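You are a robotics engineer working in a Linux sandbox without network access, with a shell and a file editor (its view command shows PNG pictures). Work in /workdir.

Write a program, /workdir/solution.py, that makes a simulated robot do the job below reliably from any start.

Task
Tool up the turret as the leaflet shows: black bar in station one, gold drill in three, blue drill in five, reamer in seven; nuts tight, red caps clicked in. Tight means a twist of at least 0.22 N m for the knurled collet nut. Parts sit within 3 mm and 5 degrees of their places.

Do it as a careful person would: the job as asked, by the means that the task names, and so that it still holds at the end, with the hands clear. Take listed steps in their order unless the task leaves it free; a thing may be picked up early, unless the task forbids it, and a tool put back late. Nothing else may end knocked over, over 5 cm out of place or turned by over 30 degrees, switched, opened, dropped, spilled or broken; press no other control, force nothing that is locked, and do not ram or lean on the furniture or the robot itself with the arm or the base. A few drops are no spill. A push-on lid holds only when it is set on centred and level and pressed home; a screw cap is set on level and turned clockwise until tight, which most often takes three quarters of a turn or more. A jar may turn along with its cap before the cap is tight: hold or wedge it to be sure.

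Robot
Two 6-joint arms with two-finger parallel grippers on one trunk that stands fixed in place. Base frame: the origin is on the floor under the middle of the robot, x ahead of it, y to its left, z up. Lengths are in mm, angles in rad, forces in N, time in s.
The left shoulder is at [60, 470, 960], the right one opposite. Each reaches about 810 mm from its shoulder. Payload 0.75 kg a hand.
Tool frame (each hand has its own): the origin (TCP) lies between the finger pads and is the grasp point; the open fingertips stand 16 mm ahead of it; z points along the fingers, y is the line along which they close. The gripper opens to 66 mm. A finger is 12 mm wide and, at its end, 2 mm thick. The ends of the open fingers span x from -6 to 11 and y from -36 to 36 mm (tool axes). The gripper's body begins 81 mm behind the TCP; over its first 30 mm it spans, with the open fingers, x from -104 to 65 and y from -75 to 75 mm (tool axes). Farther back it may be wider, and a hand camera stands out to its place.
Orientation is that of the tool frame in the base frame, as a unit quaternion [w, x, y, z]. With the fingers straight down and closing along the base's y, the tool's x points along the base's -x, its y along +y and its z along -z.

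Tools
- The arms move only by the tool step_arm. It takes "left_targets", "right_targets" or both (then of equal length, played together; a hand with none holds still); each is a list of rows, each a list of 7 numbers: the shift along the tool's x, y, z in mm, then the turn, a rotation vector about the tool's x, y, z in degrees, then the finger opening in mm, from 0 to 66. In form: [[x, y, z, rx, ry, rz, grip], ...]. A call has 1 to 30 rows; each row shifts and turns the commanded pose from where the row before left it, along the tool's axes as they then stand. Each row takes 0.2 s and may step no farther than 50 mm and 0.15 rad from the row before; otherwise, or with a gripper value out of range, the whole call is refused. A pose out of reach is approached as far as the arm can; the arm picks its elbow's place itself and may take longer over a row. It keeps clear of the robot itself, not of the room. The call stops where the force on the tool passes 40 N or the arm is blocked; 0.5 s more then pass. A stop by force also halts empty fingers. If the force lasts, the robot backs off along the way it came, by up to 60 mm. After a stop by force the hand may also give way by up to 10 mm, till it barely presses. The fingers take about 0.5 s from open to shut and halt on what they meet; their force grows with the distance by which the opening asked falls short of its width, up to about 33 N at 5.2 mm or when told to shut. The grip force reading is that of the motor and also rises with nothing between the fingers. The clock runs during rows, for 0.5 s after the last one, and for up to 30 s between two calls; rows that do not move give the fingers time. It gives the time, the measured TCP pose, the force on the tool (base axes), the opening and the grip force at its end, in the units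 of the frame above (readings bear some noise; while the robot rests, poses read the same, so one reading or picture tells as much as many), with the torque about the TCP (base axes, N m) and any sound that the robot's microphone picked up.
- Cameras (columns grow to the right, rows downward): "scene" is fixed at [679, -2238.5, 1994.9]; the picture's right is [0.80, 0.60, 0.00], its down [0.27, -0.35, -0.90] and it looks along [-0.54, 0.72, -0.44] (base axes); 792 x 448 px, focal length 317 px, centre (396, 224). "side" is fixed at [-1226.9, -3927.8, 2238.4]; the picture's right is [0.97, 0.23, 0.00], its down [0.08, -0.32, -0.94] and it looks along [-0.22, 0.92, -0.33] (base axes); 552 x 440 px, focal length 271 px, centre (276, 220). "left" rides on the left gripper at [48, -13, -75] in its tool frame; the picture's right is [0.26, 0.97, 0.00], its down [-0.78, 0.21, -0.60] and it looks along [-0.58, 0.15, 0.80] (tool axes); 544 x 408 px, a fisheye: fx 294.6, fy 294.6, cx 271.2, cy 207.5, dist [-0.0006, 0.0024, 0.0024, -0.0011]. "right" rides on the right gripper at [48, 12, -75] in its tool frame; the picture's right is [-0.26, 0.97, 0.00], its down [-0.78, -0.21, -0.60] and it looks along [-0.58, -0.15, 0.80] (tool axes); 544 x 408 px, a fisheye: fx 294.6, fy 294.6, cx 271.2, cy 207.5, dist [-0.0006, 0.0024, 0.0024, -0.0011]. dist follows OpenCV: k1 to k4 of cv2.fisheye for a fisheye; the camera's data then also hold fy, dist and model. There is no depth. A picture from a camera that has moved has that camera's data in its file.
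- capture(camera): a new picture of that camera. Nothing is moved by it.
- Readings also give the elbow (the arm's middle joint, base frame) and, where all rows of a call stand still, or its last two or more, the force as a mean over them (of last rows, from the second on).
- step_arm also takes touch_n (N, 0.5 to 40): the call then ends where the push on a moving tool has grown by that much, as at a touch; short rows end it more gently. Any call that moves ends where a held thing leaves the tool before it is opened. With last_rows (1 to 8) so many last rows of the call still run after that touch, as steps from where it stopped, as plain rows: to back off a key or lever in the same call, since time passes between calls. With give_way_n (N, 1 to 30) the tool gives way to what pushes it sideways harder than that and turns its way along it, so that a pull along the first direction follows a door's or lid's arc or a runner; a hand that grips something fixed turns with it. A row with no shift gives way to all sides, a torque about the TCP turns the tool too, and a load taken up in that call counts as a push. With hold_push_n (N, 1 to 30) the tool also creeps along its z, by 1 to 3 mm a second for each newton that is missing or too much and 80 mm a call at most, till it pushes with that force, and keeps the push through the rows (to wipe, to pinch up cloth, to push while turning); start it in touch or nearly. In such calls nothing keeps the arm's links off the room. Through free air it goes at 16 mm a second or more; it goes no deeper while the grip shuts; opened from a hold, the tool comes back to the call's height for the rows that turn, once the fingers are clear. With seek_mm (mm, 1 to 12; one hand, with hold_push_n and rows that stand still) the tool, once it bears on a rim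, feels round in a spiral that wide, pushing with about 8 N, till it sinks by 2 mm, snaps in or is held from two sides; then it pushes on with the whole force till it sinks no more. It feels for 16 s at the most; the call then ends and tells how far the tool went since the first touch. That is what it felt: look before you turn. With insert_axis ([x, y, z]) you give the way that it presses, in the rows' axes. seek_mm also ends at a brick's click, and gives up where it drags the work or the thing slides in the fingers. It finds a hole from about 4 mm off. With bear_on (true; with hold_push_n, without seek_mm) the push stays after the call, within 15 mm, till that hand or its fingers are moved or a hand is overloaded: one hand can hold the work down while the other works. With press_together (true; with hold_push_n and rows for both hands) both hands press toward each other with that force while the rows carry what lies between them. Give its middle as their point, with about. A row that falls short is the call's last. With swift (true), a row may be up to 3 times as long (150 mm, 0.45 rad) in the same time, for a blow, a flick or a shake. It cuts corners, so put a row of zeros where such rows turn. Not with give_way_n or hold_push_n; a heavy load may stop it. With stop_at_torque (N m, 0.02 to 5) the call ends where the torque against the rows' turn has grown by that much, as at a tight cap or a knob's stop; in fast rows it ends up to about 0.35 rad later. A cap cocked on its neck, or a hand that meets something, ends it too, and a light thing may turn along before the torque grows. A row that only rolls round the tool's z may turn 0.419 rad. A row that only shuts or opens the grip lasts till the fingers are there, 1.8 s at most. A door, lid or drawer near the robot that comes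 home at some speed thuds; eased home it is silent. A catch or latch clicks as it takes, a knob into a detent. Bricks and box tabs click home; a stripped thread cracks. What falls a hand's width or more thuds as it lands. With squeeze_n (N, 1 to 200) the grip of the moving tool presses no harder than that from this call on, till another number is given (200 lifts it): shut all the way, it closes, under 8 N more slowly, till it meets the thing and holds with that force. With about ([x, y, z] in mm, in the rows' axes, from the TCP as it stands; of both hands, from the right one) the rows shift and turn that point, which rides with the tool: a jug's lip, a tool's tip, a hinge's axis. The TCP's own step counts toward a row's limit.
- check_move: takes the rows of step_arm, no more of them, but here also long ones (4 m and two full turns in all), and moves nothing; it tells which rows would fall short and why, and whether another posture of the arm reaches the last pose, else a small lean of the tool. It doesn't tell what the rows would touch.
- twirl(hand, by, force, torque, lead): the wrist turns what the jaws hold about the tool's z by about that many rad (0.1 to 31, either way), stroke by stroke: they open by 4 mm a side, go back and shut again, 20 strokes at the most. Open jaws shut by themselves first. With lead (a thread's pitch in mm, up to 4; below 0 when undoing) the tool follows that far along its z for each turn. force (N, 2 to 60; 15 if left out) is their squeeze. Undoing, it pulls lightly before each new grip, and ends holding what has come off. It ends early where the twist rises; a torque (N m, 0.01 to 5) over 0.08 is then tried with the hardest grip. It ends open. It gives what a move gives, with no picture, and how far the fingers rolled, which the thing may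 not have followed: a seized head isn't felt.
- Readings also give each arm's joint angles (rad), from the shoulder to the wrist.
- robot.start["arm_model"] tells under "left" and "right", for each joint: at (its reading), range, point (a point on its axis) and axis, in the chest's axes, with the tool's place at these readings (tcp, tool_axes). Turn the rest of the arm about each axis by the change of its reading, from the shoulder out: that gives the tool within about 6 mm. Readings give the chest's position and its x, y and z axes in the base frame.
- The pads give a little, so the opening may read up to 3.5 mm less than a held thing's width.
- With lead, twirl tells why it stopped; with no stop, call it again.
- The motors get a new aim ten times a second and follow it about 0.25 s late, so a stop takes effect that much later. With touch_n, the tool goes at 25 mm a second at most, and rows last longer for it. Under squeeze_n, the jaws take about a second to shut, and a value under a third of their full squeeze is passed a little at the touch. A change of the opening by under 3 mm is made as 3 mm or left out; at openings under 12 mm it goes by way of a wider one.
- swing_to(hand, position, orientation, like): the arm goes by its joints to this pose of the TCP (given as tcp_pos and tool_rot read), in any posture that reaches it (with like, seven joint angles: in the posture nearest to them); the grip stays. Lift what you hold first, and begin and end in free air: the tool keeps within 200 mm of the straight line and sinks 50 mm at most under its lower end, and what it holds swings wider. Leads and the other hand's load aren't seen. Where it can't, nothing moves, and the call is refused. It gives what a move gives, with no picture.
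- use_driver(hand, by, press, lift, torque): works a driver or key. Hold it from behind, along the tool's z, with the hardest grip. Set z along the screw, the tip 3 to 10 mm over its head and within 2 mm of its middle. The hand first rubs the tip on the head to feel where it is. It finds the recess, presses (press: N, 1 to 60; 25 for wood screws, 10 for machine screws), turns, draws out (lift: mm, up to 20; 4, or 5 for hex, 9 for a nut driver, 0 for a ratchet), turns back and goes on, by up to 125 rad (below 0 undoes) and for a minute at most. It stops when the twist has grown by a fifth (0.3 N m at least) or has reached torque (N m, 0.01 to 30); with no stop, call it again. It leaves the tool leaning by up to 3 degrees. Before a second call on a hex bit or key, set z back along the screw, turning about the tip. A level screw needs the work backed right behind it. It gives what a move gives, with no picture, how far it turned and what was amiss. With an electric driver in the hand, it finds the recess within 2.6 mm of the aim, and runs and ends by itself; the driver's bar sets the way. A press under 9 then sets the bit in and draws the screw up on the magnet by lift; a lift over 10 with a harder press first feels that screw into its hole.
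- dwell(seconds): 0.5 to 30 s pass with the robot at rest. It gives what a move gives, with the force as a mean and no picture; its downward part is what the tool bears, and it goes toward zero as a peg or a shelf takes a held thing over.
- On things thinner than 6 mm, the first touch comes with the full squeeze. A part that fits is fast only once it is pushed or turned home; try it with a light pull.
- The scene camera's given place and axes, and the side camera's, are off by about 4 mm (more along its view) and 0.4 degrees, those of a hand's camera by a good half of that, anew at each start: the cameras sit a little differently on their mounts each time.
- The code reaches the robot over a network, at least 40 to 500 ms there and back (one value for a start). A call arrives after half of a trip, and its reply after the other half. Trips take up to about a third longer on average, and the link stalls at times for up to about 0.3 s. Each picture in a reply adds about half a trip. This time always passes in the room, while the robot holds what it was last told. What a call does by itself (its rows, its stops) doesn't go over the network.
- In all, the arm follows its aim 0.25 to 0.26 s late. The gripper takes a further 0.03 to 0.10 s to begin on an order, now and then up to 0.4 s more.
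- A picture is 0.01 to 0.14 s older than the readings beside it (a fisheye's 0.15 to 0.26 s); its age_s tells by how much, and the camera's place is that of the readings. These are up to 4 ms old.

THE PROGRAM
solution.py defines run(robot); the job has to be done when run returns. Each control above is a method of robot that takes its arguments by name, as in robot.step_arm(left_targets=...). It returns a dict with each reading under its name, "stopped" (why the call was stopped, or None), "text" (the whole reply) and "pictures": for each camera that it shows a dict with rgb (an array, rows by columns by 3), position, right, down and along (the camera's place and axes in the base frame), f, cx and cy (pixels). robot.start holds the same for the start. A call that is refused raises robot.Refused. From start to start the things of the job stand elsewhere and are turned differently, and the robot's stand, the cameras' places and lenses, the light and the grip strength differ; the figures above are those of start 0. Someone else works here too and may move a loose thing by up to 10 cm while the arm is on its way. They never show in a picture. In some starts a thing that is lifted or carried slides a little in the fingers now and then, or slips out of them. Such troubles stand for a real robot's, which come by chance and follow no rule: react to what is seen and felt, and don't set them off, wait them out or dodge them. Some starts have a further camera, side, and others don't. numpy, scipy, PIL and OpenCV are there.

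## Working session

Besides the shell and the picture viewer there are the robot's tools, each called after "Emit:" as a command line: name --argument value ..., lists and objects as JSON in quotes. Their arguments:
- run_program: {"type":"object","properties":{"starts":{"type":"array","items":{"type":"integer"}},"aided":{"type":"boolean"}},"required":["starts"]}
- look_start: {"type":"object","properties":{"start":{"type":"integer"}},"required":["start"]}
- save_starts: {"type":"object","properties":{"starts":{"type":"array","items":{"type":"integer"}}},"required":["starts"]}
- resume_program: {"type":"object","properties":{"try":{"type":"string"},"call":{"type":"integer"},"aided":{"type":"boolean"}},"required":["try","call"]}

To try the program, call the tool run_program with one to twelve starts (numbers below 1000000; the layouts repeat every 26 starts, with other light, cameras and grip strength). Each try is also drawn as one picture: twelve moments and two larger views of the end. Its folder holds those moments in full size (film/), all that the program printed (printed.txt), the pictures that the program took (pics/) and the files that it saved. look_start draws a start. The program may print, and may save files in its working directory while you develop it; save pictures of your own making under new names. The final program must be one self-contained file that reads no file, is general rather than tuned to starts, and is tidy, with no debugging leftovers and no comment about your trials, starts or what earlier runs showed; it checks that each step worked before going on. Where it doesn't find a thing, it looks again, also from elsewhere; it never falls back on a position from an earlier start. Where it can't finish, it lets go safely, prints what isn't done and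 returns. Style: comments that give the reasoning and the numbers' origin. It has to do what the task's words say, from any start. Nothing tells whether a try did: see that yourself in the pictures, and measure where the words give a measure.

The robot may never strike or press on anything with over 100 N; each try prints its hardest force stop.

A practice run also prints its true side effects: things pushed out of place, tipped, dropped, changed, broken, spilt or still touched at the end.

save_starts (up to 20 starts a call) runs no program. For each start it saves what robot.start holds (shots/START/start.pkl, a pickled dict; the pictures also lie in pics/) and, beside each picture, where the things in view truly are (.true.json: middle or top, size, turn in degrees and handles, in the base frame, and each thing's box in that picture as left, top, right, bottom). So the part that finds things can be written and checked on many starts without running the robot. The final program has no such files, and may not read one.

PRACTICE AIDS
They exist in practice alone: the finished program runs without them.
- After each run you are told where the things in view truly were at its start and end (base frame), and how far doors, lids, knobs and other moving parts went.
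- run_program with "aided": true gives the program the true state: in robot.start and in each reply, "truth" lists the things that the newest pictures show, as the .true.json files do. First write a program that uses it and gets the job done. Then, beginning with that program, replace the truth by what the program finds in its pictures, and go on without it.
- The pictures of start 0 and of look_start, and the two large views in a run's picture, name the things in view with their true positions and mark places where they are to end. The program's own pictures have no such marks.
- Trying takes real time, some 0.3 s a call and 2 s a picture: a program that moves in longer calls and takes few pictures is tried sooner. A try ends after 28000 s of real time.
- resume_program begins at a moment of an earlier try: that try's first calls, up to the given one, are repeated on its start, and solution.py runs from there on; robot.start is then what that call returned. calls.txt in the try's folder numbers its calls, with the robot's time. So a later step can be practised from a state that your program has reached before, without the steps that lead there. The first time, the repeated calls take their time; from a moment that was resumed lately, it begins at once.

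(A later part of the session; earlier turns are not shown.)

```bash
cd /workdir && cat t45.py; python3 t45.py 039_start7 1017 1031 | cut -c1-220; python3 t45.py 039_start7 1080 1088 | cut -c1-220; grep -n "chuck with the gold" runs/039_start2/log.txt | cut -c1-150 | head -20; sed -n '1020,1032p' runs/039_start7/calls.txt | cut -c1-200
```

```text
from dev import *
S=pickle.load(open(f'runs/{sys.argv[1]}/servo.pkl','rb'))
for s in S:
    if int(sys.argv[2])<=s['call']<=int(sys.argv[3]):
        h=s['hand'];print(s['call'],h,'n',s['n'],'q0',s['q0'],'goal',s['goal'],'\n     q-goal(mrad)',((s['q']-s['goal'])*1000).round(),'tcp',forward(h,s['q']).p.round(),'miss',(forward(h,s['q']).p-forward(h,s['goal']).p).round(1),'F',s['F'],'M',s['M'],s['load'])
1017 left n 2 q0 [ 0.62  0.3   1.38  0.05  1.32 -0.06] goal [0.62 0.45 1.54 0.03 0.83 0.02] 
     q-goal(mrad) [ 3.  0. -8.  6. 10. -4.] tcp [484. 162. 898.] miss [-1.  -2.3  2. ] F [ 1.8 -0.6  3.2] M [ 0.08  0.11 -0.08] None
1019 left n 2 q0 [0.62 0.45 1.53 0.03 0.84 0.01] goal [0.61 0.46 1.57 0.03 0.75 0.01] 
     q-goal(mrad) [ 0. -0. -1. -4. -3.  4.] tcp [489. 164. 882.] miss [0.9 0.  0.5] F [ 1.  -2.1  3.5] M [ 0.18  0.04 -0.13] None
1020 left n 2 q0 [0.61 0.46 1.57 0.03 0.75 0.02] goal [0.61 0.5  1.55 0.03 0.72 0.01] 
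     q-goal(mrad) [-1.  0. 11.  5. -1. -4.] tcp [491. 163. 863.] miss [-3.   1.9 -3.8] F [-9.7  4.9  1.9] M [0.11 0.09 0.13] None
1021 left n 1 q0 [0.61 0.5  1.57 0.04 0.72 0.01] goal [0.61 0.53 1.54 0.03 0.71 0.01] 
     q-goal(mrad) [-1. -1. -1. -1.  5. -1.] tcp [497. 160. 856.] miss [0.  1.  0.6] F [-9.6  7.3  1.6] M [ 0.08  0.14 -0.08] None
1023 left n 1 q0 [0.61 0.53 1.54 0.03 0.71 0.01] goal [0.61 0.52 1.53 0.03 0.73 0.01] 
     q-goal(mrad) [ 0. 13.  4. -3. -6.  6.] tcp [496. 159. 857.] miss [-1.1  1.  -7.7] F [ 2.  -2.2 -9.8] M [-0.27 -0.11 -0.03] chuck with the reamer
1024 left n 2 q0 [0.61 0.53 1.54 0.03 0.72 0.02] goal [0.61 0.5  1.52 0.03 0.77 0.01] 
     q-goal(mrad) [ -1.  35.  11.   4. -16.  -3.] tcp [494. 160. 859.] miss [ -2.8   2.1 -21.2] F [  9.5  -9.4 -27.9] M [-0.15 -0.33  0.23] chuck with the reamer
1025 left n 4 q0 [0.61 0.53 1.53 0.04 0.76 0.01] goal [0.61 0.47 1.49 0.04 0.81 0.01] 
     q-goal(mrad) [ -0.  56.  21.   2. -35.  -1.] tcp [493. 160. 861.] miss [ -3.7   2.6 -34.7] F [ 2.5 -1.2 -0.5] M [0.18 0.11 0.04] chuck with the reamer
1026 left n 1 q0 [0.61 0.53 1.52 0.04 0.78 0.01] goal [0.61 0.52 1.51 0.04 0.8  0.01] 
     q-goal(mrad) [ -0.  12.   6.   1. -14.   0.] tcp [492. 160. 862.] miss [-0.4  0.3 -7.8] F [  3.4  -2.7 -15.1] M [ 0.1   0.02 -0.02] chuck with the reamer
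1027 left n 2 q0 [0.61 0.53 1.51 0.04 0.79 0.01] goal [0.61 0.5  1.49 0.04 0.84 0.01] 
     q-goal(mrad) [-0. 34.  6.  2. -7.  2.] tcp [490. 162. 866.] miss [ -2.8   1.7 -19.7] F [ 13.8 -10.1 -22.8] M [-0.15 -0.2   0.15] chuck with the reamer
1028 left n 3 q0 [0.61 0.53 1.49 0.04 0.84 0.01] goal [0.61 0.48 1.46 0.04 0.89 0.01] 
     q-goal(mrad) [-0. 54.  7.  2. -1.  3.] tcp [487. 163. 870.] miss [ -5.1   3.4 -30.9] F [ 2.6 -1.5 -0.8] M [0.17 0.06 0.06] chuck with the reamer
1029 left n 1 q0 [0.61 0.53 1.47 0.04 0.89 0.01] goal [0.61 0.52 1.46 0.04 0.91 0.01] 
     q-goal(mrad) [ -0.  11.  10.   0. -19.   0.] tcp [487. 163. 870.] miss [-0.2  0.3 -8.2] F [  7.8  -4.9 -13.4] M [-0.14 -0.21 -0.04] chuck with the reamer
1030 left n 3 q0 [0.61 0.53 1.47 0.04 0.89 0.01] goal [0.61 0.5  1.44 0.04 0.95 0.01] 
     q-goal(mrad) [ 1. -7. -3. -2. 15.  1.] tcp [486. 164. 898.] miss [-1.5  0.9  3.6] F [ 4.3 -3.3  2.1] M [0.09 0.08 0.08] chuck with the reamer
1080 left n 2 q0 [ 0.86  0.85  1.03 -0.62  1.48  1.91] goal [ 0.85  0.86  1.05 -0.63  1.45  1.91] 
     q-goal(mrad) [-2.  1. -3.  4. -1.  0.] tcp [492. 158. 851.] miss [ 0.8 -0.  -0.2] F [ 1.2 -3.1  2.7] M [ 0.04  0.2  -0.01] None
1082 left n 1 q0 [ 0.84  0.86  1.05 -0.62  1.44  1.91] goal [ 0.84  0.85  1.04 -0.62  1.46  1.9 ] 
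     q-goal(mrad) [ -0.  10.   7.   3. -15.   7.] tcp [492. 158. 851.] miss [-0.4 -0.3 -7.8] F [ 12.7 -15.   -9.5] M [ 0.03 -0.25  0.15] chuck with the reamer
1083 left n 2 q0 [ 0.84  0.86  1.05 -0.62  1.44  1.91] goal [ 0.84  0.83  1.02 -0.62  1.49  1.88] 
     q-goal(mrad) [-1. 11.  4. 13. -6.  4.] tcp [490. 158. 866.] miss [-2.3 -0.1 -8.6] F [  5.9  -4.4 -16.2] M [-0.74 -0.32  0.  ] chuck with the reamer
1084 left n 3 q0 [ 0.84  0.84  1.03 -0.61  1.48  1.88] goal [ 0.84  0.81  1.   -0.62  1.52  1.85] 
     q-goal(mrad) [ 1.  3.  2.  3. 14. -7.] tcp [489. 160. 888.] miss [-3.   2.2 -2.1] F [  6.7  -8.4 -13.6] M [-0.3   0.03  0.09] chuck with the reamer
1085 left n 2 q0 [ 0.84  0.81  1.01 -0.62  1.53  1.84] goal [ 0.84  0.79  0.98 -0.62  1.55  1.83] 
     q-goal(mrad) [ 1.  3.  2. -3.  7.  0.] tcp [492. 159. 905.] miss [-1.   1.4 -1.2] F [  3.4  -3.6 -13.6] M [-0.25  0.1   0.13] chuck with the reamer
1086 left n 1 q0 [ 0.84  0.8   0.98 -0.62  1.55  1.83] goal [ 0.84  0.79  0.97 -0.62  1.56  1.82] 
     q-goal(mrad) [ 0.  1.  2. -3. -2.  0.] tcp [493. 158. 912.] miss [ 0.2  0.3 -0.6] F [  1.8  -2.1 -14. ] M [-0.19 -0.05  0.08] chuck with the reamer
253:DO the chuck with the gold drill for station 3 3 f 0
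255:DO the chuck with the gold drill for station 3 1 f 0
256:TAKE chuck with the gold drill right lean 20 h80 spin 10 open 58 cost 0.0 [  0.2 -83.1  24.9] lift 62.0 call 1018 t 2142.8
259:PRINT At the chuck with the gold drill for station 3: the right arm was stopped in row 3 (right hand): the force on the tool passed its limit at 4
261:PRINT Putting down the chuck with the gold drill: the right arm was stopped in row 3 (right hand): the force on the tool passed its limit at 40 N 
263:PRINT Putting down the chuck with the gold drill: the right arm was stopped in row 2 (right hand): the held thing left the tool; the commanded pos
267:DO the chuck with the gold drill for station 3 1 f 1
268:TAKE chuck with the gold drill right lean 40 h80 spin 30 open 58 cost 0.5 [  0.4 -82.4  26.2] lift 57.0 call 1076 t 2240.5
275: AT the chuck with the gold drill for station 3 v [169] a0.65 c0.86 n290 [-0.2  0.2 25.7] home True  t 2309.7
277:PRINT At the chuck with the gold drill for station 3: the left arm has no clear way. call 1115
281:DO the chuck with the gold drill for station 3 1 f 2
308:DO the chuck with the gold drill for station 3 1 f 2
310:DO the chuck with the gold drill for station 3 3 f 2
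311:TAKE chuck with the gold drill right lean 40 h80 spin 0 open 58 cost 0.4 [-83.2   0.2  25.7] lift 62.0 call 1207 t 2479.4
318: AT the chuck with the gold drill for station 3 v [194] a0.69 c1.00 n292 [-0.2 -0.2 25.5] home True  t 2550.4
1020 1434.9 s step_arm
1021 1435.9 s step_arm
1022 1437.4 s step_arm
1023 1438.2 s step_arm
1024 1439.2 s step_arm
1025 1440.5 s step_arm
1026 1441.3 s step_arm
1027 1442.3 s step_arm
1028 1443.6 s step_arm
1029 1444.4 s step_arm
1030 1446.2 s step_arm
1031 1447.2 s step_arm
1032 1448.2 s step_arm
```

```bash
cd /workdir && wc -l src/*.py && cat src/f_rig.py
```

```text
   264 src/a_geom.py
   242 src/b_vision.py
   219 src/c_bench.py
   131 src/d_parts.py
   111 src/e_room.py
   264 src/f_rig.py
   271 src/g_find.py
   216 src/h_eyes.py
   287 src/i_plan.py
   434 src/j_hands.py
   385 src/k_job.py
  2824 total


# ----------------------------------------------------------------------------- driving the arms
class Trouble(Exception):
    """A step did not come out as it should."""


OPEN = 66.0
STRETCHED = 1.0  # under this elbow angle, the joints' friction alone can read as 40 N on the tool


def slack(q):
    """How far each joint's command has to be ahead of it before friction lets it go.

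    Read off the joints' lag in either direction and taken a quarter low, since too much would
    make the arm overshoot. The shoulder's grows with its load, that is with the wrist's reach.
    """
    reach = (about_y(q[1]) @ UPPER_ARM)[0] + FOREARM * math.sin(q[1] + q[2])
    return np.array([2.6, 0.022 * reach, 3.0, 0.5, 1.0, 2.5]) * 1e-3


def pace(q):
    """The longest row, in mm. A stretched arm goes slowly, since its drag would stop the move."""
    return float(np.clip(45 * (q[2] - 0.45), 10, 40))


def frame(position, axes):
    return Pose(position, Rotation.from_matrix(np.array(axes, float).T).as_matrix())


def picture_pose(picture):
    return frame(picture["position"], [picture[name] for name in ("right", "down", "along")])


def refined(hand, q, pose):
    """Joint readings, sharpened by a reading of the tool's pose; both are rounded."""
    J = jacobian(hand, q) / spread(0.2, 0.06)[:, None]
    miss = forward(hand, q).step_to(pose) / spread(0.2, 0.06)
    return q + np.linalg.solve(J.T @ J + np.eye(6) / (0.15 * DEG) ** 2, J.T @ miss)


class Arm:
    def __init__(self, hand):
        self.hand = hand
        self.way = np.zeros(6)  # the direction in which each joint last went
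        self.grip = OPEN
        self.load = None
        self.aim = None  # while it feels its way or presses: the posture that its command stands for
        self.q = self.opening = self.force = self.moment = None
        self.resting = True
        self.stops = 0  # those that have been put down to friction since the arm was last drawn in

    @property
    def origin(self):
        """The posture that the next move is reckoned from."""
        return self.q if self.aim is None else self.aim

    @property
    def lead(self):
        """How far the command has gone on without the tool."""
        return forward(self.hand, self.origin).p - forward(self.hand, self.q).p

    def read(self, reply):
        w, *xyz = reply[f"{self.hand}_tool_rot"]
        pose = Pose(reply[f"{self.hand}_tcp_pos"], Rotation.from_quat([*xyz, w]).as_matrix())
        self.q = refined(self.hand, np.array(reply[f"{self.hand}_joint angles"])[REAL_JOINTS], pose)
        self.opening = reply[f"{self.hand}_gripper_width"]
        self.force, self.moment = (np.array(reply[f"{self.hand}_{name}"]) for name in ("contact_force", "moment"))

    def row(self, shift=(0, 0, 0), rotation=(0, 0, 0)):
        return [float(v) for v in (*shift, *np.degrees(rotation), self.grip)]

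    def rows(self, path):
        """The rows that lead the joints from where they are along the path.

        Each joint's command leads by its slack, so that it sets off at once when it turns back.
        """
        rows, q = [], self.origin
        command = forward(self.hand, q + self.way * slack(q))
        for goal in path:
            self.way = np.where(np.abs(goal - q) > 0.6e-3, np.sign(goal - q), self.way)
            speeds = [jacobian(self.hand, posture) @ (goal - q) for posture in np.linspace(q, goal, 3)]
            count = max(math.ceil(max(norm(v[:3]) / min(pace(q), pace(goal)), norm(v[3:]) / 0.12, 1)) for v in speeds)
            for posture in np.linspace(q, goal, count + 1)[1:]:
                step = command.step_to(forward(self.hand, posture + self.way * slack(posture)))
                # With the change of lead added, a step may pass the 50 mm and 0.15 rad that a row can take.
                parts = math.ceil(max(norm(step[:3]) / 49, norm(step[3:]) / 0.147, 1))
                for _ in range(parts):
                    rows.append(self.row(step[:3] @ command.R / parts, step[3:] @ command.R / parts))
                    command = command.nudged(step / parts)
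            q = goal
        return rows


class Rig:
    """The robot's controls, in true poses."""

    def __init__(self, robot):
        self.robot = robot
        self.arms = {hand: Arm(hand) for hand in HANDS}
        self.reply = None
        self.clicks = 0
        self.attempt, self.setbacks = [], []  # places and holds: those being tried, and those that went wrong
        self.read(robot.start)
        self.calibration = Calibration()

    def read(self, reply):
        self.reply = reply
        self.clicks += any(sound in str(reply.get("heard")) for sound in ("snap", "click"))
        for arm in self.arms.values():
            arm.read(reply)
        return reply

    def note_setback(self):
        self.attempt, self.setbacks = [], self.setbacks + self.attempt

    def tool(self, hand):
        return self.calibration.tool(hand, self.arms[hand].q)

    def send(self, hand, rows):
        """Plays the rows; returns False if a stretched arm's own friction may have stopped them."""
        arm = self.arms[hand]
        for first in range(0, len(rows), 30):
            try:
                stopped = self.read(self.robot.step_arm(**{f"{hand}_targets": rows[first:first + 30]}))["stopped"]
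            except self.robot.Refused as refusal:
                raise Trouble(f"a move of the {hand} arm was refused: {refusal}") from refusal
            arm.stops = arm.stops + bool(stopped) if arm.q[2] < STRETCHED else 0
            if stopped:
                # A stop puts the command on the tool's measured pose.
                arm.aim, arm.way, arm.resting = None, np.zeros(6), True
                if "force" in stopped and 0 < arm.stops <= 8:
                    return False
                arm.stops = 0
                raise Trouble(f"the {hand} arm was {stopped}")
        arm.resting = not any(rows[-1][:6])
        return True

    def follow(self, hand, path, rest=0, pressing=False):
        """Leads the arm along a path of postures.

        In free air the next move starts from where this one truly ends, which makes up for sag
        and friction. Against a thing that would pile up the push, so there it starts from the aim.
        """
        arm = self.arms[hand]
        while not self.send(hand, arm.rows(path) + [arm.row()] * rest):
            nearest = min(range(len(path)), key=lambda k: norm(path[k] - arm.q))
            path = path[nearest:]
        arm.aim = path[-1] if pressing else None

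    def line(self, hand, start, end, spacing=12.0):
        """The postures along a straight move of the tool, without the first."""
        step = start.step_to(end)
        count = math.ceil(max(norm(step[:3]) / spacing, norm(step[3:]) / 0.1, 1e-6))
        path = [self.calibration.joints(hand, start.nudged(step * k / count)) for k in range(1, count + 1)]
        if any(map(beyond_reserve, path)):
            raise Trouble(f"the {hand} arm cannot follow a straight line there")
        return path

    def glide(self, hand, goal, spacing=12.0, rest=0, pressing=False):
        start = self.calibration.tool(hand, self.arms[hand].origin)
        self.follow(hand, self.line(hand, start, goal, spacing), rest=rest, pressing=pressing)

    def shift(self, hand, move):
        """Shifts the command without turning it: any turn jogs the wrist by some 4 mrad."""
        arm = self.arms[hand]
        start = forward(hand, arm.origin)
        goal = inverse(hand, start.shifted(move))
        if beyond_reserve(goal):
            raise Trouble(f"the {hand} arm is at the end of its reach")
        count = max(1, math.ceil(norm(move) / 5))
        if self.send(hand, [arm.row(start.R.T @ move / count)] * count + [arm.row()]):
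            arm.way = np.where(np.abs(goal - arm.origin) > 1.5e-3, np.sign(goal - arm.origin), arm.way)
            arm.aim = goal

    def settle(self, hand, goal, point, within=(0.8, 1.5), tries=6):
        """Brings a point of the tool to its place in the goal pose, within so much (level, in height).

        The joints stick and slip, so each try ends a little differently; returns the last miss.
        """
        for attempt in range(tries + 1):
            before = self.tool(hand)(point)
            miss = before - goal(point)
            if attempt == tries or (norm(miss[:2]) < within[0] + 0.1 * attempt and abs(miss[2]) < within[1] + 0.2 * attempt):
                return miss
            self.glide(hand, goal, rest=1, pressing=True)
            if attempt and norm(miss) > 4 and norm(self.tool(hand)(point) - before) < 0.15 * norm(miss):
                raise Trouble(f"something is in the way of the {hand} hand")
            self.arms[hand].aim = None

    def relax(self, hand):
        """Takes back what the command presses with, so that the hand stays put when it opens."""
        arm = self.arms[hand]
        if norm(arm.lead) > 2:
            way = arm.way
            self.shift(hand, -arm.lead)
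            arm.way = way
        arm.aim = None

    def set_grip(self, hand, opening):
        arm = self.arms[hand]
        arm.grip = float(np.clip(opening, 0, OPEN))
        while not self.send(hand, [arm.row()]):
            pass

    def picture(self, hand):
        arm = self.arms[hand]
        if not arm.resting:
            # A picture is a quarter of a second older than the readings that go with it.
            self.send(hand, [arm.row()])
        picture = self.robot.capture(camera=hand)["pictures"][hand]
        # The picture's own pose is the finest reading of the arm that there is.
        arm.q = refined(hand, arm.q, picture_pose(picture) @ MOUNTS[hand].inv())
        return View(hand, picture, arm.q, arm.opening)

    def balls(self, hand, q=None, opening=None):
        """The arm with its hand and load, as balls in the base frame."""
        arm = self.arms[hand]
        q = arm.q if q is None else q
        tool, places, _ = links(hand, q + self.calibration.arm(hand)[:6])
        own = hand_balls(hand, arm.opening if opening is None else opening)
        if arm.load:
            own = np.vstack([own, placed(arm.load.kind.balls, arm.load.grasp)])
        return placed(np.vstack([placed(own, tool), link_balls(places)]), self.calibration.trunks[hand])

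    def other_arm(self, hand):
        balls = self.balls(OTHER[hand])
        # The robot keeps a wide berth of its own from the other arm, and stops short within it.
        return Balls("other arm", balls[balls[:, 3] > 8] + [0, 0, 0, 15])

    def route(self, hand, goal, solids):
        """A path of postures to the goal that keeps clear: the straight one, else over the top."""
        start = self.arms[hand].q
        solids = solids + [self.other_arm(hand)]
        ends = [clearance(self.balls(hand, q), solids) for q in (start, goal)]
        best = None
        for first, last in ((0, 0), (40, 40), (90, 90), (0, 90), (90, 0), (150, 150), (230, 230), (310, 310)):
            path = [start] + [raised(hand, q, up) for q, up in ((start, first), (goal, last)) if up] + [goal]
            postures = between(path)
            spare = math.inf
            for q in postures:
                # On the move the arm trails and cuts corners by up to 20 mm; near the ends, where
                # it is slow, it has only to keep the gap that it has there.
                gone = [norm(forward(hand, q).p - forward(hand, end).p) for end in (start, goal)]
                needed = min(22.0, *(gap - 1.5 + 0.15 * way for gap, way in zip(ends, gone)))
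                spare = min(spare, clearance(self.balls(hand, q), solids) - needed, trunk_gap(hand, q) + 5)
                if best and spare < best[0]:
                    break
            if spare >= 0:
                return path[1:]
            if best is None or spare > best[0]:
                best = spare, path[1:]
        if best[0] < -8:
            raise Trouble(f"the {hand} arm has no clear way")
        return best[1]

    def travel(self, hand, goal, solids, rest=0):
        if beyond_reserve(goal):
            raise Trouble(f"the {hand} arm does not reach there")
        path = [self.arms[hand].q] + self.route(hand, goal, solids)
        # The last twentieth goes in a row of its own, so that the arm does not swing past.
        self.follow(hand, between(path[:-1] + [goal + 0.05 * (path[-2] - goal), goal], 0.5), rest=rest)
        if norm(forward(hand, self.arms[hand].q).p - forward(hand, goal).p) > 45:
            raise Trouble(f"the {hand} arm has not arrived")
```

```bash
cd /workdir && cat src/j_hands.py
```

```text
# --------------------------------------------------------------------------- handling the parts
LOOKING_HEIGHT = 18.0  # with the foot this far over a mouth, the camera sees both
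ENTRY_TRIES = 4


def giving(hand, q, point):
    """The way that a point of the tool gives when pushed straight up, for each mm that it rises."""
    J = jacobian(hand, q, forward(hand, q)(point))[:3]
    way = (J * [1, 1, 1, 3, 3, 3]) @ J[2]  # the wrist's joints are about three times as soft
    return way / way[2]


def close_on(rig, kind, hold, tool):
    """Comes in from the backed-off pose and shuts the fingers on the part."""
    hand = hold.hand
    # Each move starts from where the last one truly ended, so short ones keep to the line.
    for distance in (28, 12):
        rig.glide(hand, backed_off(tool, distance), rest=1)
    rig.settle(hand, tool, hold.pad, (1.0, 1.2), 4)
    rig.set_grip(hand, 0)
    # The pads give by up to 3.5 mm.
    if not -4.5 < rig.arms[hand].opening - grip_width(kind, hold.height) < 2.5:
        raise Trouble(f"the fingers did not close on the {kind.name}")


def let_go(rig, hand, opening):
    """Opens and backs off along the fingers."""
    rig.relax(hand)
    rig.set_grip(hand, opening)
    rig.arms[hand].load = None
    tool = rig.tool(hand)
    for distance in (12, BACK_OFF):
        rig.glide(hand, backed_off(tool, distance), rest=1)


class Carry:
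    """One part in one hand, from taking it to letting it go."""

    def __init__(self, scout, part, hold):
        self.scout, self.rig, self.part, self.hold = scout, scout.rig, part, hold
        self.hand, self.arm, self.kind = hold.hand, scout.rig.arms[hold.hand], part.kind
        self.view = None  # the newest one; it tells what the arm's readings are off by hereabouts
        self.site = self.approach = None
        self.clicks = self.rig.clicks

    @property
    def clicked(self):
        return self.rig.clicks > self.clicks

    @property
    def holds(self):
        return self.arm.opening > self.kind.radius_at(0) / 2

    def take(self, site, approach):
        scout, rig, part, hand, hold = self.scout, self.rig, self.part, self.hand, self.hold
        scout.park(OTHER[hand])
        rig.attempt = [(site.pose.p, hold)]
        views = [scout.look_at(hand, part.middle, 250)]
        if views[0]:
            scout.check_unmoved(views[0])
        rig.set_grip(hand, approach.opening)
        scout.travel(hand, rig.calibration.joints(hand, backed_off(hold.tool(site.pose, approach.spin))), rest=2)
        self.view = scout.look(hand)
        scout.check_unmoved(self.view)
        scout.confirm(part, [view for view in views + [self.view] if view])
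        moved = Pose(part.pose.p, turn_onto(site.pose.R[:, 2], part.pose.R[:, 2]) @ site.pose.R)
        close_on(rig, self.kind, hold, scout.for_arm(self.view, hold.tool(moved, approach.spin)))
        # Shutting has centred the part between the fingers and squared it to them.
        grasp = rig.tool(hand).inv() @ scout.for_arm(self.view, part.pose)
        axis, pad = grasp.R[:, 2], grasp(UP * hold.height)
        part.grasp = grasp.turned(turn_onto(axis, axis * [1, 0, 1]), pad).shifted(-pad * [0, 1, 0])
        part.pose, self.arm.load = None, part
        self.rise(site.lift)
        self.look()

    def rise(self, height):
        """Goes straight up; the load's weight takes some millimetres off the first moves."""
        start = self.rig.tool(self.hand)
        for up in np.r_[np.arange(8, height, 16), height, height]:
            if self.rig.tool(self.hand).p[2] < start.p[2] + up - 3:
                self.rig.glide(self.hand, start.shifted(UP * up))

    def look(self):
        """Takes a picture and finds how the part sits in the fingers."""
        part = self.part
        view = self.view = self.scout.look(self.hand)
        if not self.holds:
            raise Trouble(f"the {self.kind.name} has left the fingers")
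        pose, solids = view.tool @ part.grasp, self.scout.solids()
        R = np.kron(np.eye(2), view.tool.R)
        # Between the pads it can slide and pivot, but hardly leave their middle plane.
        doubt = R @ np.diag(spread([1.5, 0.5, 1.5], [1.5, 3, 1.5]) ** 2) @ R.T
        fit = Fit(self.kind, pose, doubt, [view], solids, (8, 5, 3, 2))
        if fit.agrees < 0.5:
            pad, axis = view.tool(self.hold.pad), pose.R[:, 2]
            slid = [pose.shifted(slide * axis).turned(turn(view.tool.R[:, 1] * pivot * DEG), pad)
                    for slide in range(-15, 16, 5) for pivot in range(-32, 33, 8)]
            best = max((Fit(self.kind, start, 4 * doubt, [view], solids, (8, 5, 3, 2)) for start in slid),
                       key=lambda other: other.agrees)
            fit = best if best.agrees > max(0.45, fit.agrees + 0.12) else fit
        if fit.agrees > 0.35:
            part.grasp = view.tool.inv() @ fit.pose
        view.blockers += part.solids(view.tool @ part.grasp)
        return fit

    def tool_for(self, foot):
        """The tool's pose that has the part's foot there and its axis as the site wants it."""
        grasp, R = self.part.grasp, self.hold.tool(self.site.pose, self.approach.spin).R
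        R = turn_onto(R @ grasp.R[:, 2], self.site.pose.R[:, 2]) @ R
        return self.scout.for_arm(self.view, Pose(foot - R @ grasp.p, R))

    def foot(self):
        """Where the part's foot is by the arm's readings."""
        return self.scout.for_arm(self.view, Pose(np.zeros(3))).inv()(self.rig.tool(self.hand)(self.part.grasp.p))

    def bring_over(self, site, approach):
        held = Hold.of(self.hand, self.part.grasp)
        self.site, self.approach, self.rig.attempt = site, approach, [(site.pose.p, self.hold)]
        if abs(held.lean - self.hold.lean) > 5 * DEG or abs(held.height - self.hold.height) > 4:
            self.hold, self.approach = held, best_approach(self.rig, held, site)
            if self.approach is None:
                raise Trouble(f"the {self.kind.name} has shifted too far in the fingers")
        over = self.tool_for(site.pose.p + UP * site.lift)
        self.scout.travel(self.hand, self.rig.calibration.joints(self.hand, over), rest=1)

    def put(self, site, approach):
        """Brings the part to the site and lets it go there."""
        self.bring_over(site, approach)
        if site.mouth:
            self.insert(site.mouth, site.pose.p)
        else:
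            self.set_down(site.pose.p)
        self.part.pose = site.pose
        let_go(self.rig, self.hand, self.approach.opening)

    def set_down(self, foot, mouth=None):
        self.hover(foot)
        self.feel_down(self.find_mouth(mouth, foot), 0.0, 0)
        self.lower(foot[2])

    def insert(self, mouth, foot):
        """Gets the part through the mouth and down to its seat."""
        rim = 0.0
        for attempt in range(ENTRY_TRIES):
            self.hover(mouth.point)
            point = self.find_mouth(mouth, mouth.point)
            # A picture tells least along the line of sight. If the foot has come to bear higher or
            # lower than the rim should be, then that is how far off it is along that line.
            sight = point - self.view.camera.p
            point = point + sight / sight[2] * rim * (attempt % 2)
            entered = self.feel_down(point, 5.0, 12)
            if entered:
                if mouth.guides:
                    self.lower(foot[2])
                else:
                    self.set_down(foot, mouth)
                if self.kind is CAP and self.foot()[2] < foot[2] + 9:
                    self.click_in()
                if self.clicked or self.foot()[2] < foot[2] + 6:
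                    return
            rim = 0.0 if entered else float(np.clip(self.foot()[2] - mouth.point[2], -5, 5))
            self.rig.relax(self.hand)
            self.rise(max(mouth.point[2] + 8 - self.foot()[2], 8))
        raise Trouble(f"the {self.kind.name} does not go in")

    def put_away(self, slots):
        """Sets the part down wherever that is easiest with the hold that it has."""
        bench, solids = self.scout.bench, self.scout.solids()
        self.rig.relax(self.hand)
        self.rise(lift_to_clear(self.kind, self.rig.tool(self.hand) @ self.part.grasp, solids))
        self.look()
        self.hold = Hold.of(self.hand, self.part.grasp)
        for sites in (standing_rests(self.kind, bench, solids, slots), lying_rests(self.kind, bench, solids)):
            sites = [site for site in sites if best_approach(self.rig, self.hold, site)]
            if sites:
                site = min(sites, key=lambda other: other.options[self.hold.key].cost)
                return self.put(site, site.options[self.hold.key])
        raise Trouble(f"there is no place for the {self.kind.name}")

    def find_mouth(self, mouth, point):
        """Where a point on a mouth's axis truly is: the part that forms it has some play in its own seat."""
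        if mouth is None or mouth.part is None:
            return point
        fit = self.scout.refit(mouth.part, [self.view], SEATED)
        return (fit.pose @ mouth.part.pose.inv())(point) if fit.agrees > PRESENT else point

    def hover(self, point):
        """Brings the foot to where the camera sees both it and the point below, and looks."""
        self.rig.relax(self.hand)
        goal = point + UP * LOOKING_HEIGHT
        # Short moves keep to the line. The last one goes down, as will all that follow.
        for up in np.arange(max(self.foot()[2] - goal[2] - 14, 10), 7, -14):
            self.rig.glide(self.hand, self.tool_for(goal + UP * up), rest=1)
        self.rig.glide(self.hand, self.tool_for(goal), rest=1)
        axis = self.part.grasp.R[:, 2]
        self.look()
        if angle_between(axis, self.part.grasp.R[:, 2]) > 1.5 * DEG:
            self.rig.glide(self.hand, self.tool_for(goal), rest=1)

    def sink(self, move):
        """A step down. As long as the foot follows, it bears on nothing, and the command has no lead."""
        before = self.foot()[2]
        self.rig.shift(self.hand, move)
        if self.foot()[2] < before + min(0.5 * move[2], -1.2):
            self.arm.aim = None

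    def feel_down(self, point, depth, rubs):
        """Steers the foot down to a point and tells whether it got that much deeper.

        The joints stick and slip, so the foot comes down about a millimetre off, which is what the
        chamfers only just catch. Where it lands on the rim, it is rubbed round there with some 4 N,
        in a spiral that slowly widens to meet what the picture had wrong.
        """
        rubbed = 0
        for _ in range(rubs + 24):
            foot, lead = self.foot(), self.arm.lead
            if foot[2] < point[2] - depth + 1:
                return True
            bears = lead[2] < (-8 if foot[2] < point[2] + 3 else -16)
            rubbed += bears
            if rubbed > rubs or norm(lead[:2]) > 10:
                break
            aim = point + 0.55 * math.sqrt(max(rubbed - 3, 0)) * flat(2.4 * rubbed)
            down = 0.0 if bears else np.clip((foot[2] - point[2]) / 3, 2.5, 5)
            self.sink(np.r_[(0.8 if bears else 0.5) * (aim - foot)[:2], -down])
        return False

    def drag(self, other, end):
        """Dips the held tool into the bore of a loose part and draws that along to the end place."""
        top = UP * other.kind.length
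        # Rubbing on the rim would only push the part about, so each try comes down afresh.
        for attempt in range(16):
            self.hover(other.pose(top))
            fit = self.scout.refit(other, [self.view], STANDING)
            other.pose = fit.pose if fit.agrees > PRESENT else other.pose
            if self.feel_down(other.pose(top) + 0.5 * math.sqrt(attempt) * flat(2.4 * attempt), DIP, 0):
                break
        else:
            raise Trouble(f"the {self.kind.name} does not go into the {other.kind.name}")
        self.rig.relax(self.hand)
        for place in np.linspace(other.pose.p, end, math.ceil(norm(end - other.pose.p) / 12) + 1)[1:]:
            self.rig.glide(self.hand, self.tool_for(place + top - UP * DIP), rest=1)
        other.pose = Pose(self.foot() * [1, 1, 0] + UP * end[2])
        self.rise(DIP + 15)

    def lower(self, level):
        """Goes on down till the part bears on something, as a rule with its foot on that level."""
        for _ in range(24):
            left, lead = self.foot()[2] - level, -self.arm.lead[2]
            # Short of its level, a lead alone may be the friction of a stretched arm.
            stuck = lead > 26 or (lead > 12 and self.arm.force[2] > 14)
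            if stuck or (left < 2.5 and lead > 5) or left < -10:
                return
            self.sink(-UP * np.clip(left - lead, 3, 10))

    def click_in(self):
        """Presses till the cap snaps in. The soft joints give the 15 to 20 N when led 10 to 30 mm deeper."""
        for _ in range(10):
            if self.clicked or norm(self.arm.force) > 36:
                return
            self.rig.shift(self.hand, -4 * giving(self.hand, self.arm.q, self.part.grasp.p))


# ------------------------------------------------------------------------------------ the nuts
PITCH, THREAD_LENGTH = 1.5, 6.0  # the nut comes down by this much in a turn, and in all
NUT_GRIP, NUT_OPENING, FLANGE_GRIP = 15.0, 56.0, 46.0
SPIN_STEP = 10 * DEG


def stances(rig, hold, site, opening):
    """For each spin round the site: what speaks against holding it so, and the posture; or None."""
    own, solids, found = hand_balls(hold.hand, opening), site.nearby(330), []
    for spin in np.arange(36) * SPIN_STEP:
        tool = hold.tool(site.pose, spin)
        postures = postures_for(rig, hold.hand, [tool, backed_off(tool)])
        gap = -1.0
        if postures:
            swept = [placed(own, backed_off(tool, distance)) for distance in (0, BACK_OFF / 2, BACK_OFF)]
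            gap = clearance(np.vstack(swept + [link_balls(links(hold.hand, postures[0])[1])]), solids, 7.0)
        found.append((ill_repute(rig, hold, site) + strain(postures[0]) + 2.5 * (7.0 - gap), postures[0]) if gap > 1.5 else None)
    return found


def arcs(found, count):
    """The runs of that many stances that the arm can swing through: (first index, cost of the worst)."""
    for first in range(36):
        run = [found[(first + k) % 36] for k in range(count)]
        if all(run) and all(np.abs(a[1] - b[1]).max() < 0.5 for a, b in zip(run, run[1:])):
            yield first, max(cost for cost, _ in run)


class Spanner:
    """One hand on the nut or on its holder, swinging round their axis."""

    def __init__(self, scout, part, hold, spin, opening):
        self.scout, self.rig, self.part, self.hold = scout, scout.rig, part, hold
        self.hand, self.spin, self.opening = hold.hand, spin, opening
        self.view = None

    def tool(self, spin, sunk=0.0):
        tool = self.hold.tool(Pose(self.part.pose.p - UP * sunk), spin)
        return self.scout.for_arm(self.view, tool) if self.view else tool

    def arrive(self):
        self.rig.set_grip(self.hand, self.opening)
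        self.scout.travel(self.hand, self.rig.calibration.joints(self.hand, backed_off(self.tool(self.spin))), rest=2)
        self.view = self.scout.look(self.hand)
        close_on(self.rig, self.part.kind, self.hold, self.tool(self.spin))

    def swing(self, first, last, sunk=(0.0, 0.0), pressing=False):
        count = math.ceil(abs(last - first) / (7 * DEG))
        path = [self.rig.calibration.joints(self.hand, self.tool(spin, depth))
                for spin, depth in np.linspace((first, sunk[0]), (last, sunk[1]), count + 1)[1:]]
        if any(map(beyond_reserve, path)):
            raise Trouble(f"the {self.hand} arm cannot swing round the {self.part.kind.name}")
        self.rig.follow(self.hand, path, rest=1, pressing=pressing)

    def grip_anew(self, spin, sunk=0.0):
        """Opens, swings back from that spin to where the stroke begins, and shuts again."""
        self.rig.relax(self.hand)
        self.rig.set_grip(self.hand, self.opening)
        self.swing(spin, self.spin, (sunk, sunk))
        self.rig.settle(self.hand, self.tool(self.spin, sunk), self.hold.pad, (1.2, 1.2), 3)
        self.rig.set_grip(self.hand, 0)

    def twist(self):
        """The torque about the axis that the hand feels, in N m, counter-clockwise."""
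        arm = self.rig.arms[self.hand]
        return (arm.moment + cross((self.rig.tool(self.hand).p - self.part.pose.p) / 1000, arm.force))[2]

    def leave(self):
        let_go(self.rig, self.hand, self.opening)


def plan_run_down(scout, nut, seat):
    """The cost, hold, first spin and length of the best strokes for turning the nut; or None."""
    site, best = Site(NUT, seat, scout.solids([nut])), None
    for hold in (Hold(hand, lean * DEG, NUT_GRIP) for hand in HANDS for lean in range(0, 71, 10)):
        found = stances(scout.rig, hold, site, NUT_OPENING)
        for count in (4, 6, 9, 13, 19, 25):
            for first, cost in arcs(found, count):
                # Each stroke is one more chance to jog the nut, so few long ones are better.
                cost += 36 / (count - 1)
                if best is None or cost < best[0]:
                    best = cost, hold, (first + count - 1) * SPIN_STEP, (count - 1) * SPIN_STEP
    return best


def run_down(scout, nut, seat):
    """Turns the nut down its thread with one hand; returns a picture of it afterwards."""
    plan = plan_run_down(scout, nut, seat)
    if plan is None:
        raise Trouble("there is no room to turn the nut")
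    _, hold, spin, stroke = plan
    scout.park(OTHER[hold.hand])
    spanner, left = Spanner(scout, nut, hold, spin, NUT_OPENING), max(nut.pose.p[2] - seat.p[2], 0.0)
    scout.rig.attempt = [(seat.p, hold)]
    spanner.arrive()
    # The holder is dragged along by up to a tenth of each stroke.
    count = math.ceil(1.1 * left / PITCH * 2 * math.pi / stroke) + 1
    sunk = np.minimum(np.arange(count + 1) * PITCH * stroke / (2 * math.pi), left)
    for k in range(count):
        if k:
            spanner.grip_anew(spin - stroke, sunk[k])
        # Bearing down a little lets the thread take.
        spanner.swing(spin, spin - stroke, (sunk[k] + 1.0, sunk[k + 1] + 1.5))
    spanner.leave()
    return scout.look(hold.hand)


def plan_tightening(scout, chuck, limit):
    """A hand on the nut and one on the holder's flange, with room for one of them to turn by 30 degrees.

    Returns the one that turns and the one that holds; or None if that would cost more than the limit.
    """
    holder, nut = Part(COLLET_HOLDER, Pose(chuck.pose.p)), Part(NUT, Pose(chuck.pose(UP * NUT_FOOT)))
    rig, options = scout.rig, {}
    solids = scout.solids([chuck]) + [rod for rod in chuck.solids() if rod.foot[2] > nut.middle[2]]
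    for hand in HANDS:
        for part, height in ((nut, NUT_GRIP), (holder, FLANGE_GRIP)):
            site = Site(part.kind, part.pose, solids)
            for lean in range(20, 81, 10):
                hold = Hold(hand, lean * DEG, height)
                found = stances(rig, hold, site, 2 * part.kind.radius + 14)
                for count in (1, 4):
                    options.setdefault((hand, part, count), []).extend(
                        (cost, hold, [found[(first + k) % 36][1] for k in range(count)], first * SPIN_STEP)
                        for first, cost in arcs(found, count))
    # Hands that come from opposite sides push the chuck about least; from one side they have no room.
    pairs = [(a[0] + b[0] + 3 + 3 * facing, turned, a, held, b)
             for hand in HANDS for turned, held in ((nut, holder), (holder, nut))
             for a in options[hand, turned, 4] for b in options[OTHER[hand], held, 1]
             for facing in [math.cos(a[3] + 1.5 * SPIN_STEP - b[3])] if facing < 0 and a[1].lean + b[1].lean > 75 * DEG]
    best = None
    for cost, turned, a, held, b in sorted(pairs, key=lambda pair: pair[0])[:1500]:
        if cost > limit:
            break
        other = [Balls("other arm", rig.balls(b[1].hand, b[2][0], OPEN))]
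        gap = min(clearance(rig.balls(a[1].hand, q, OPEN), other, 14.0) for q in (a[2][0], a[2][-1]))
        if gap > 3 and cost + 14 - gap < limit:
            limit, best = cost + 14 - gap, (turned, a, held, b)
    if best is None:
        return None
    turned, a, held, b = best
    # The nut is turned clockwise, or else the holder against the clock.
    return (Spanner(scout, turned, a[1], a[3] + 3 * SPIN_STEP * (turned is nut), 2 * turned.kind.radius + 14),
            Spanner(scout, held, b[1], b[3], 2 * held.kind.radius + 14))


def tighten(turner, keeper):
    """Turns till the twist has been well over 0.22 N m in three strokes.

    The joints' friction adds some 0.2 N m to what the turning hand reads, and hides some of the
    twist from the holding one. The pads slip at 0.3 to 0.6 N m, so more cannot be counted on.
    """
    way, firm = -1 if turner.part.kind is NUT else 1, 0
    turner.rig.attempt = [(spanner.part.pose.p, spanner.hold) for spanner in (turner, keeper)]
    for spanner in sorted((turner, keeper), key=lambda spanner: spanner.part.kind is NUT):
        spanner.arrive()
    for _ in range(24):
        spin, twists = turner.spin, [0.0]
        while len(twists) <= 10 and twists[-1] < 0.55:
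            turner.swing(spin, spin + way * 3 * DEG, pressing=True)
            spin += way * 3 * DEG
            twists.append(min(-way * turner.twist() - 0.2, way * keeper.twist()))
        firm += sorted(twists)[-2] > 0.26
        if firm == 3:
            turner.leave()
            keeper.leave()
            return
        turner.grip_anew(spin)
    raise Trouble("the nut does not get tight")
```

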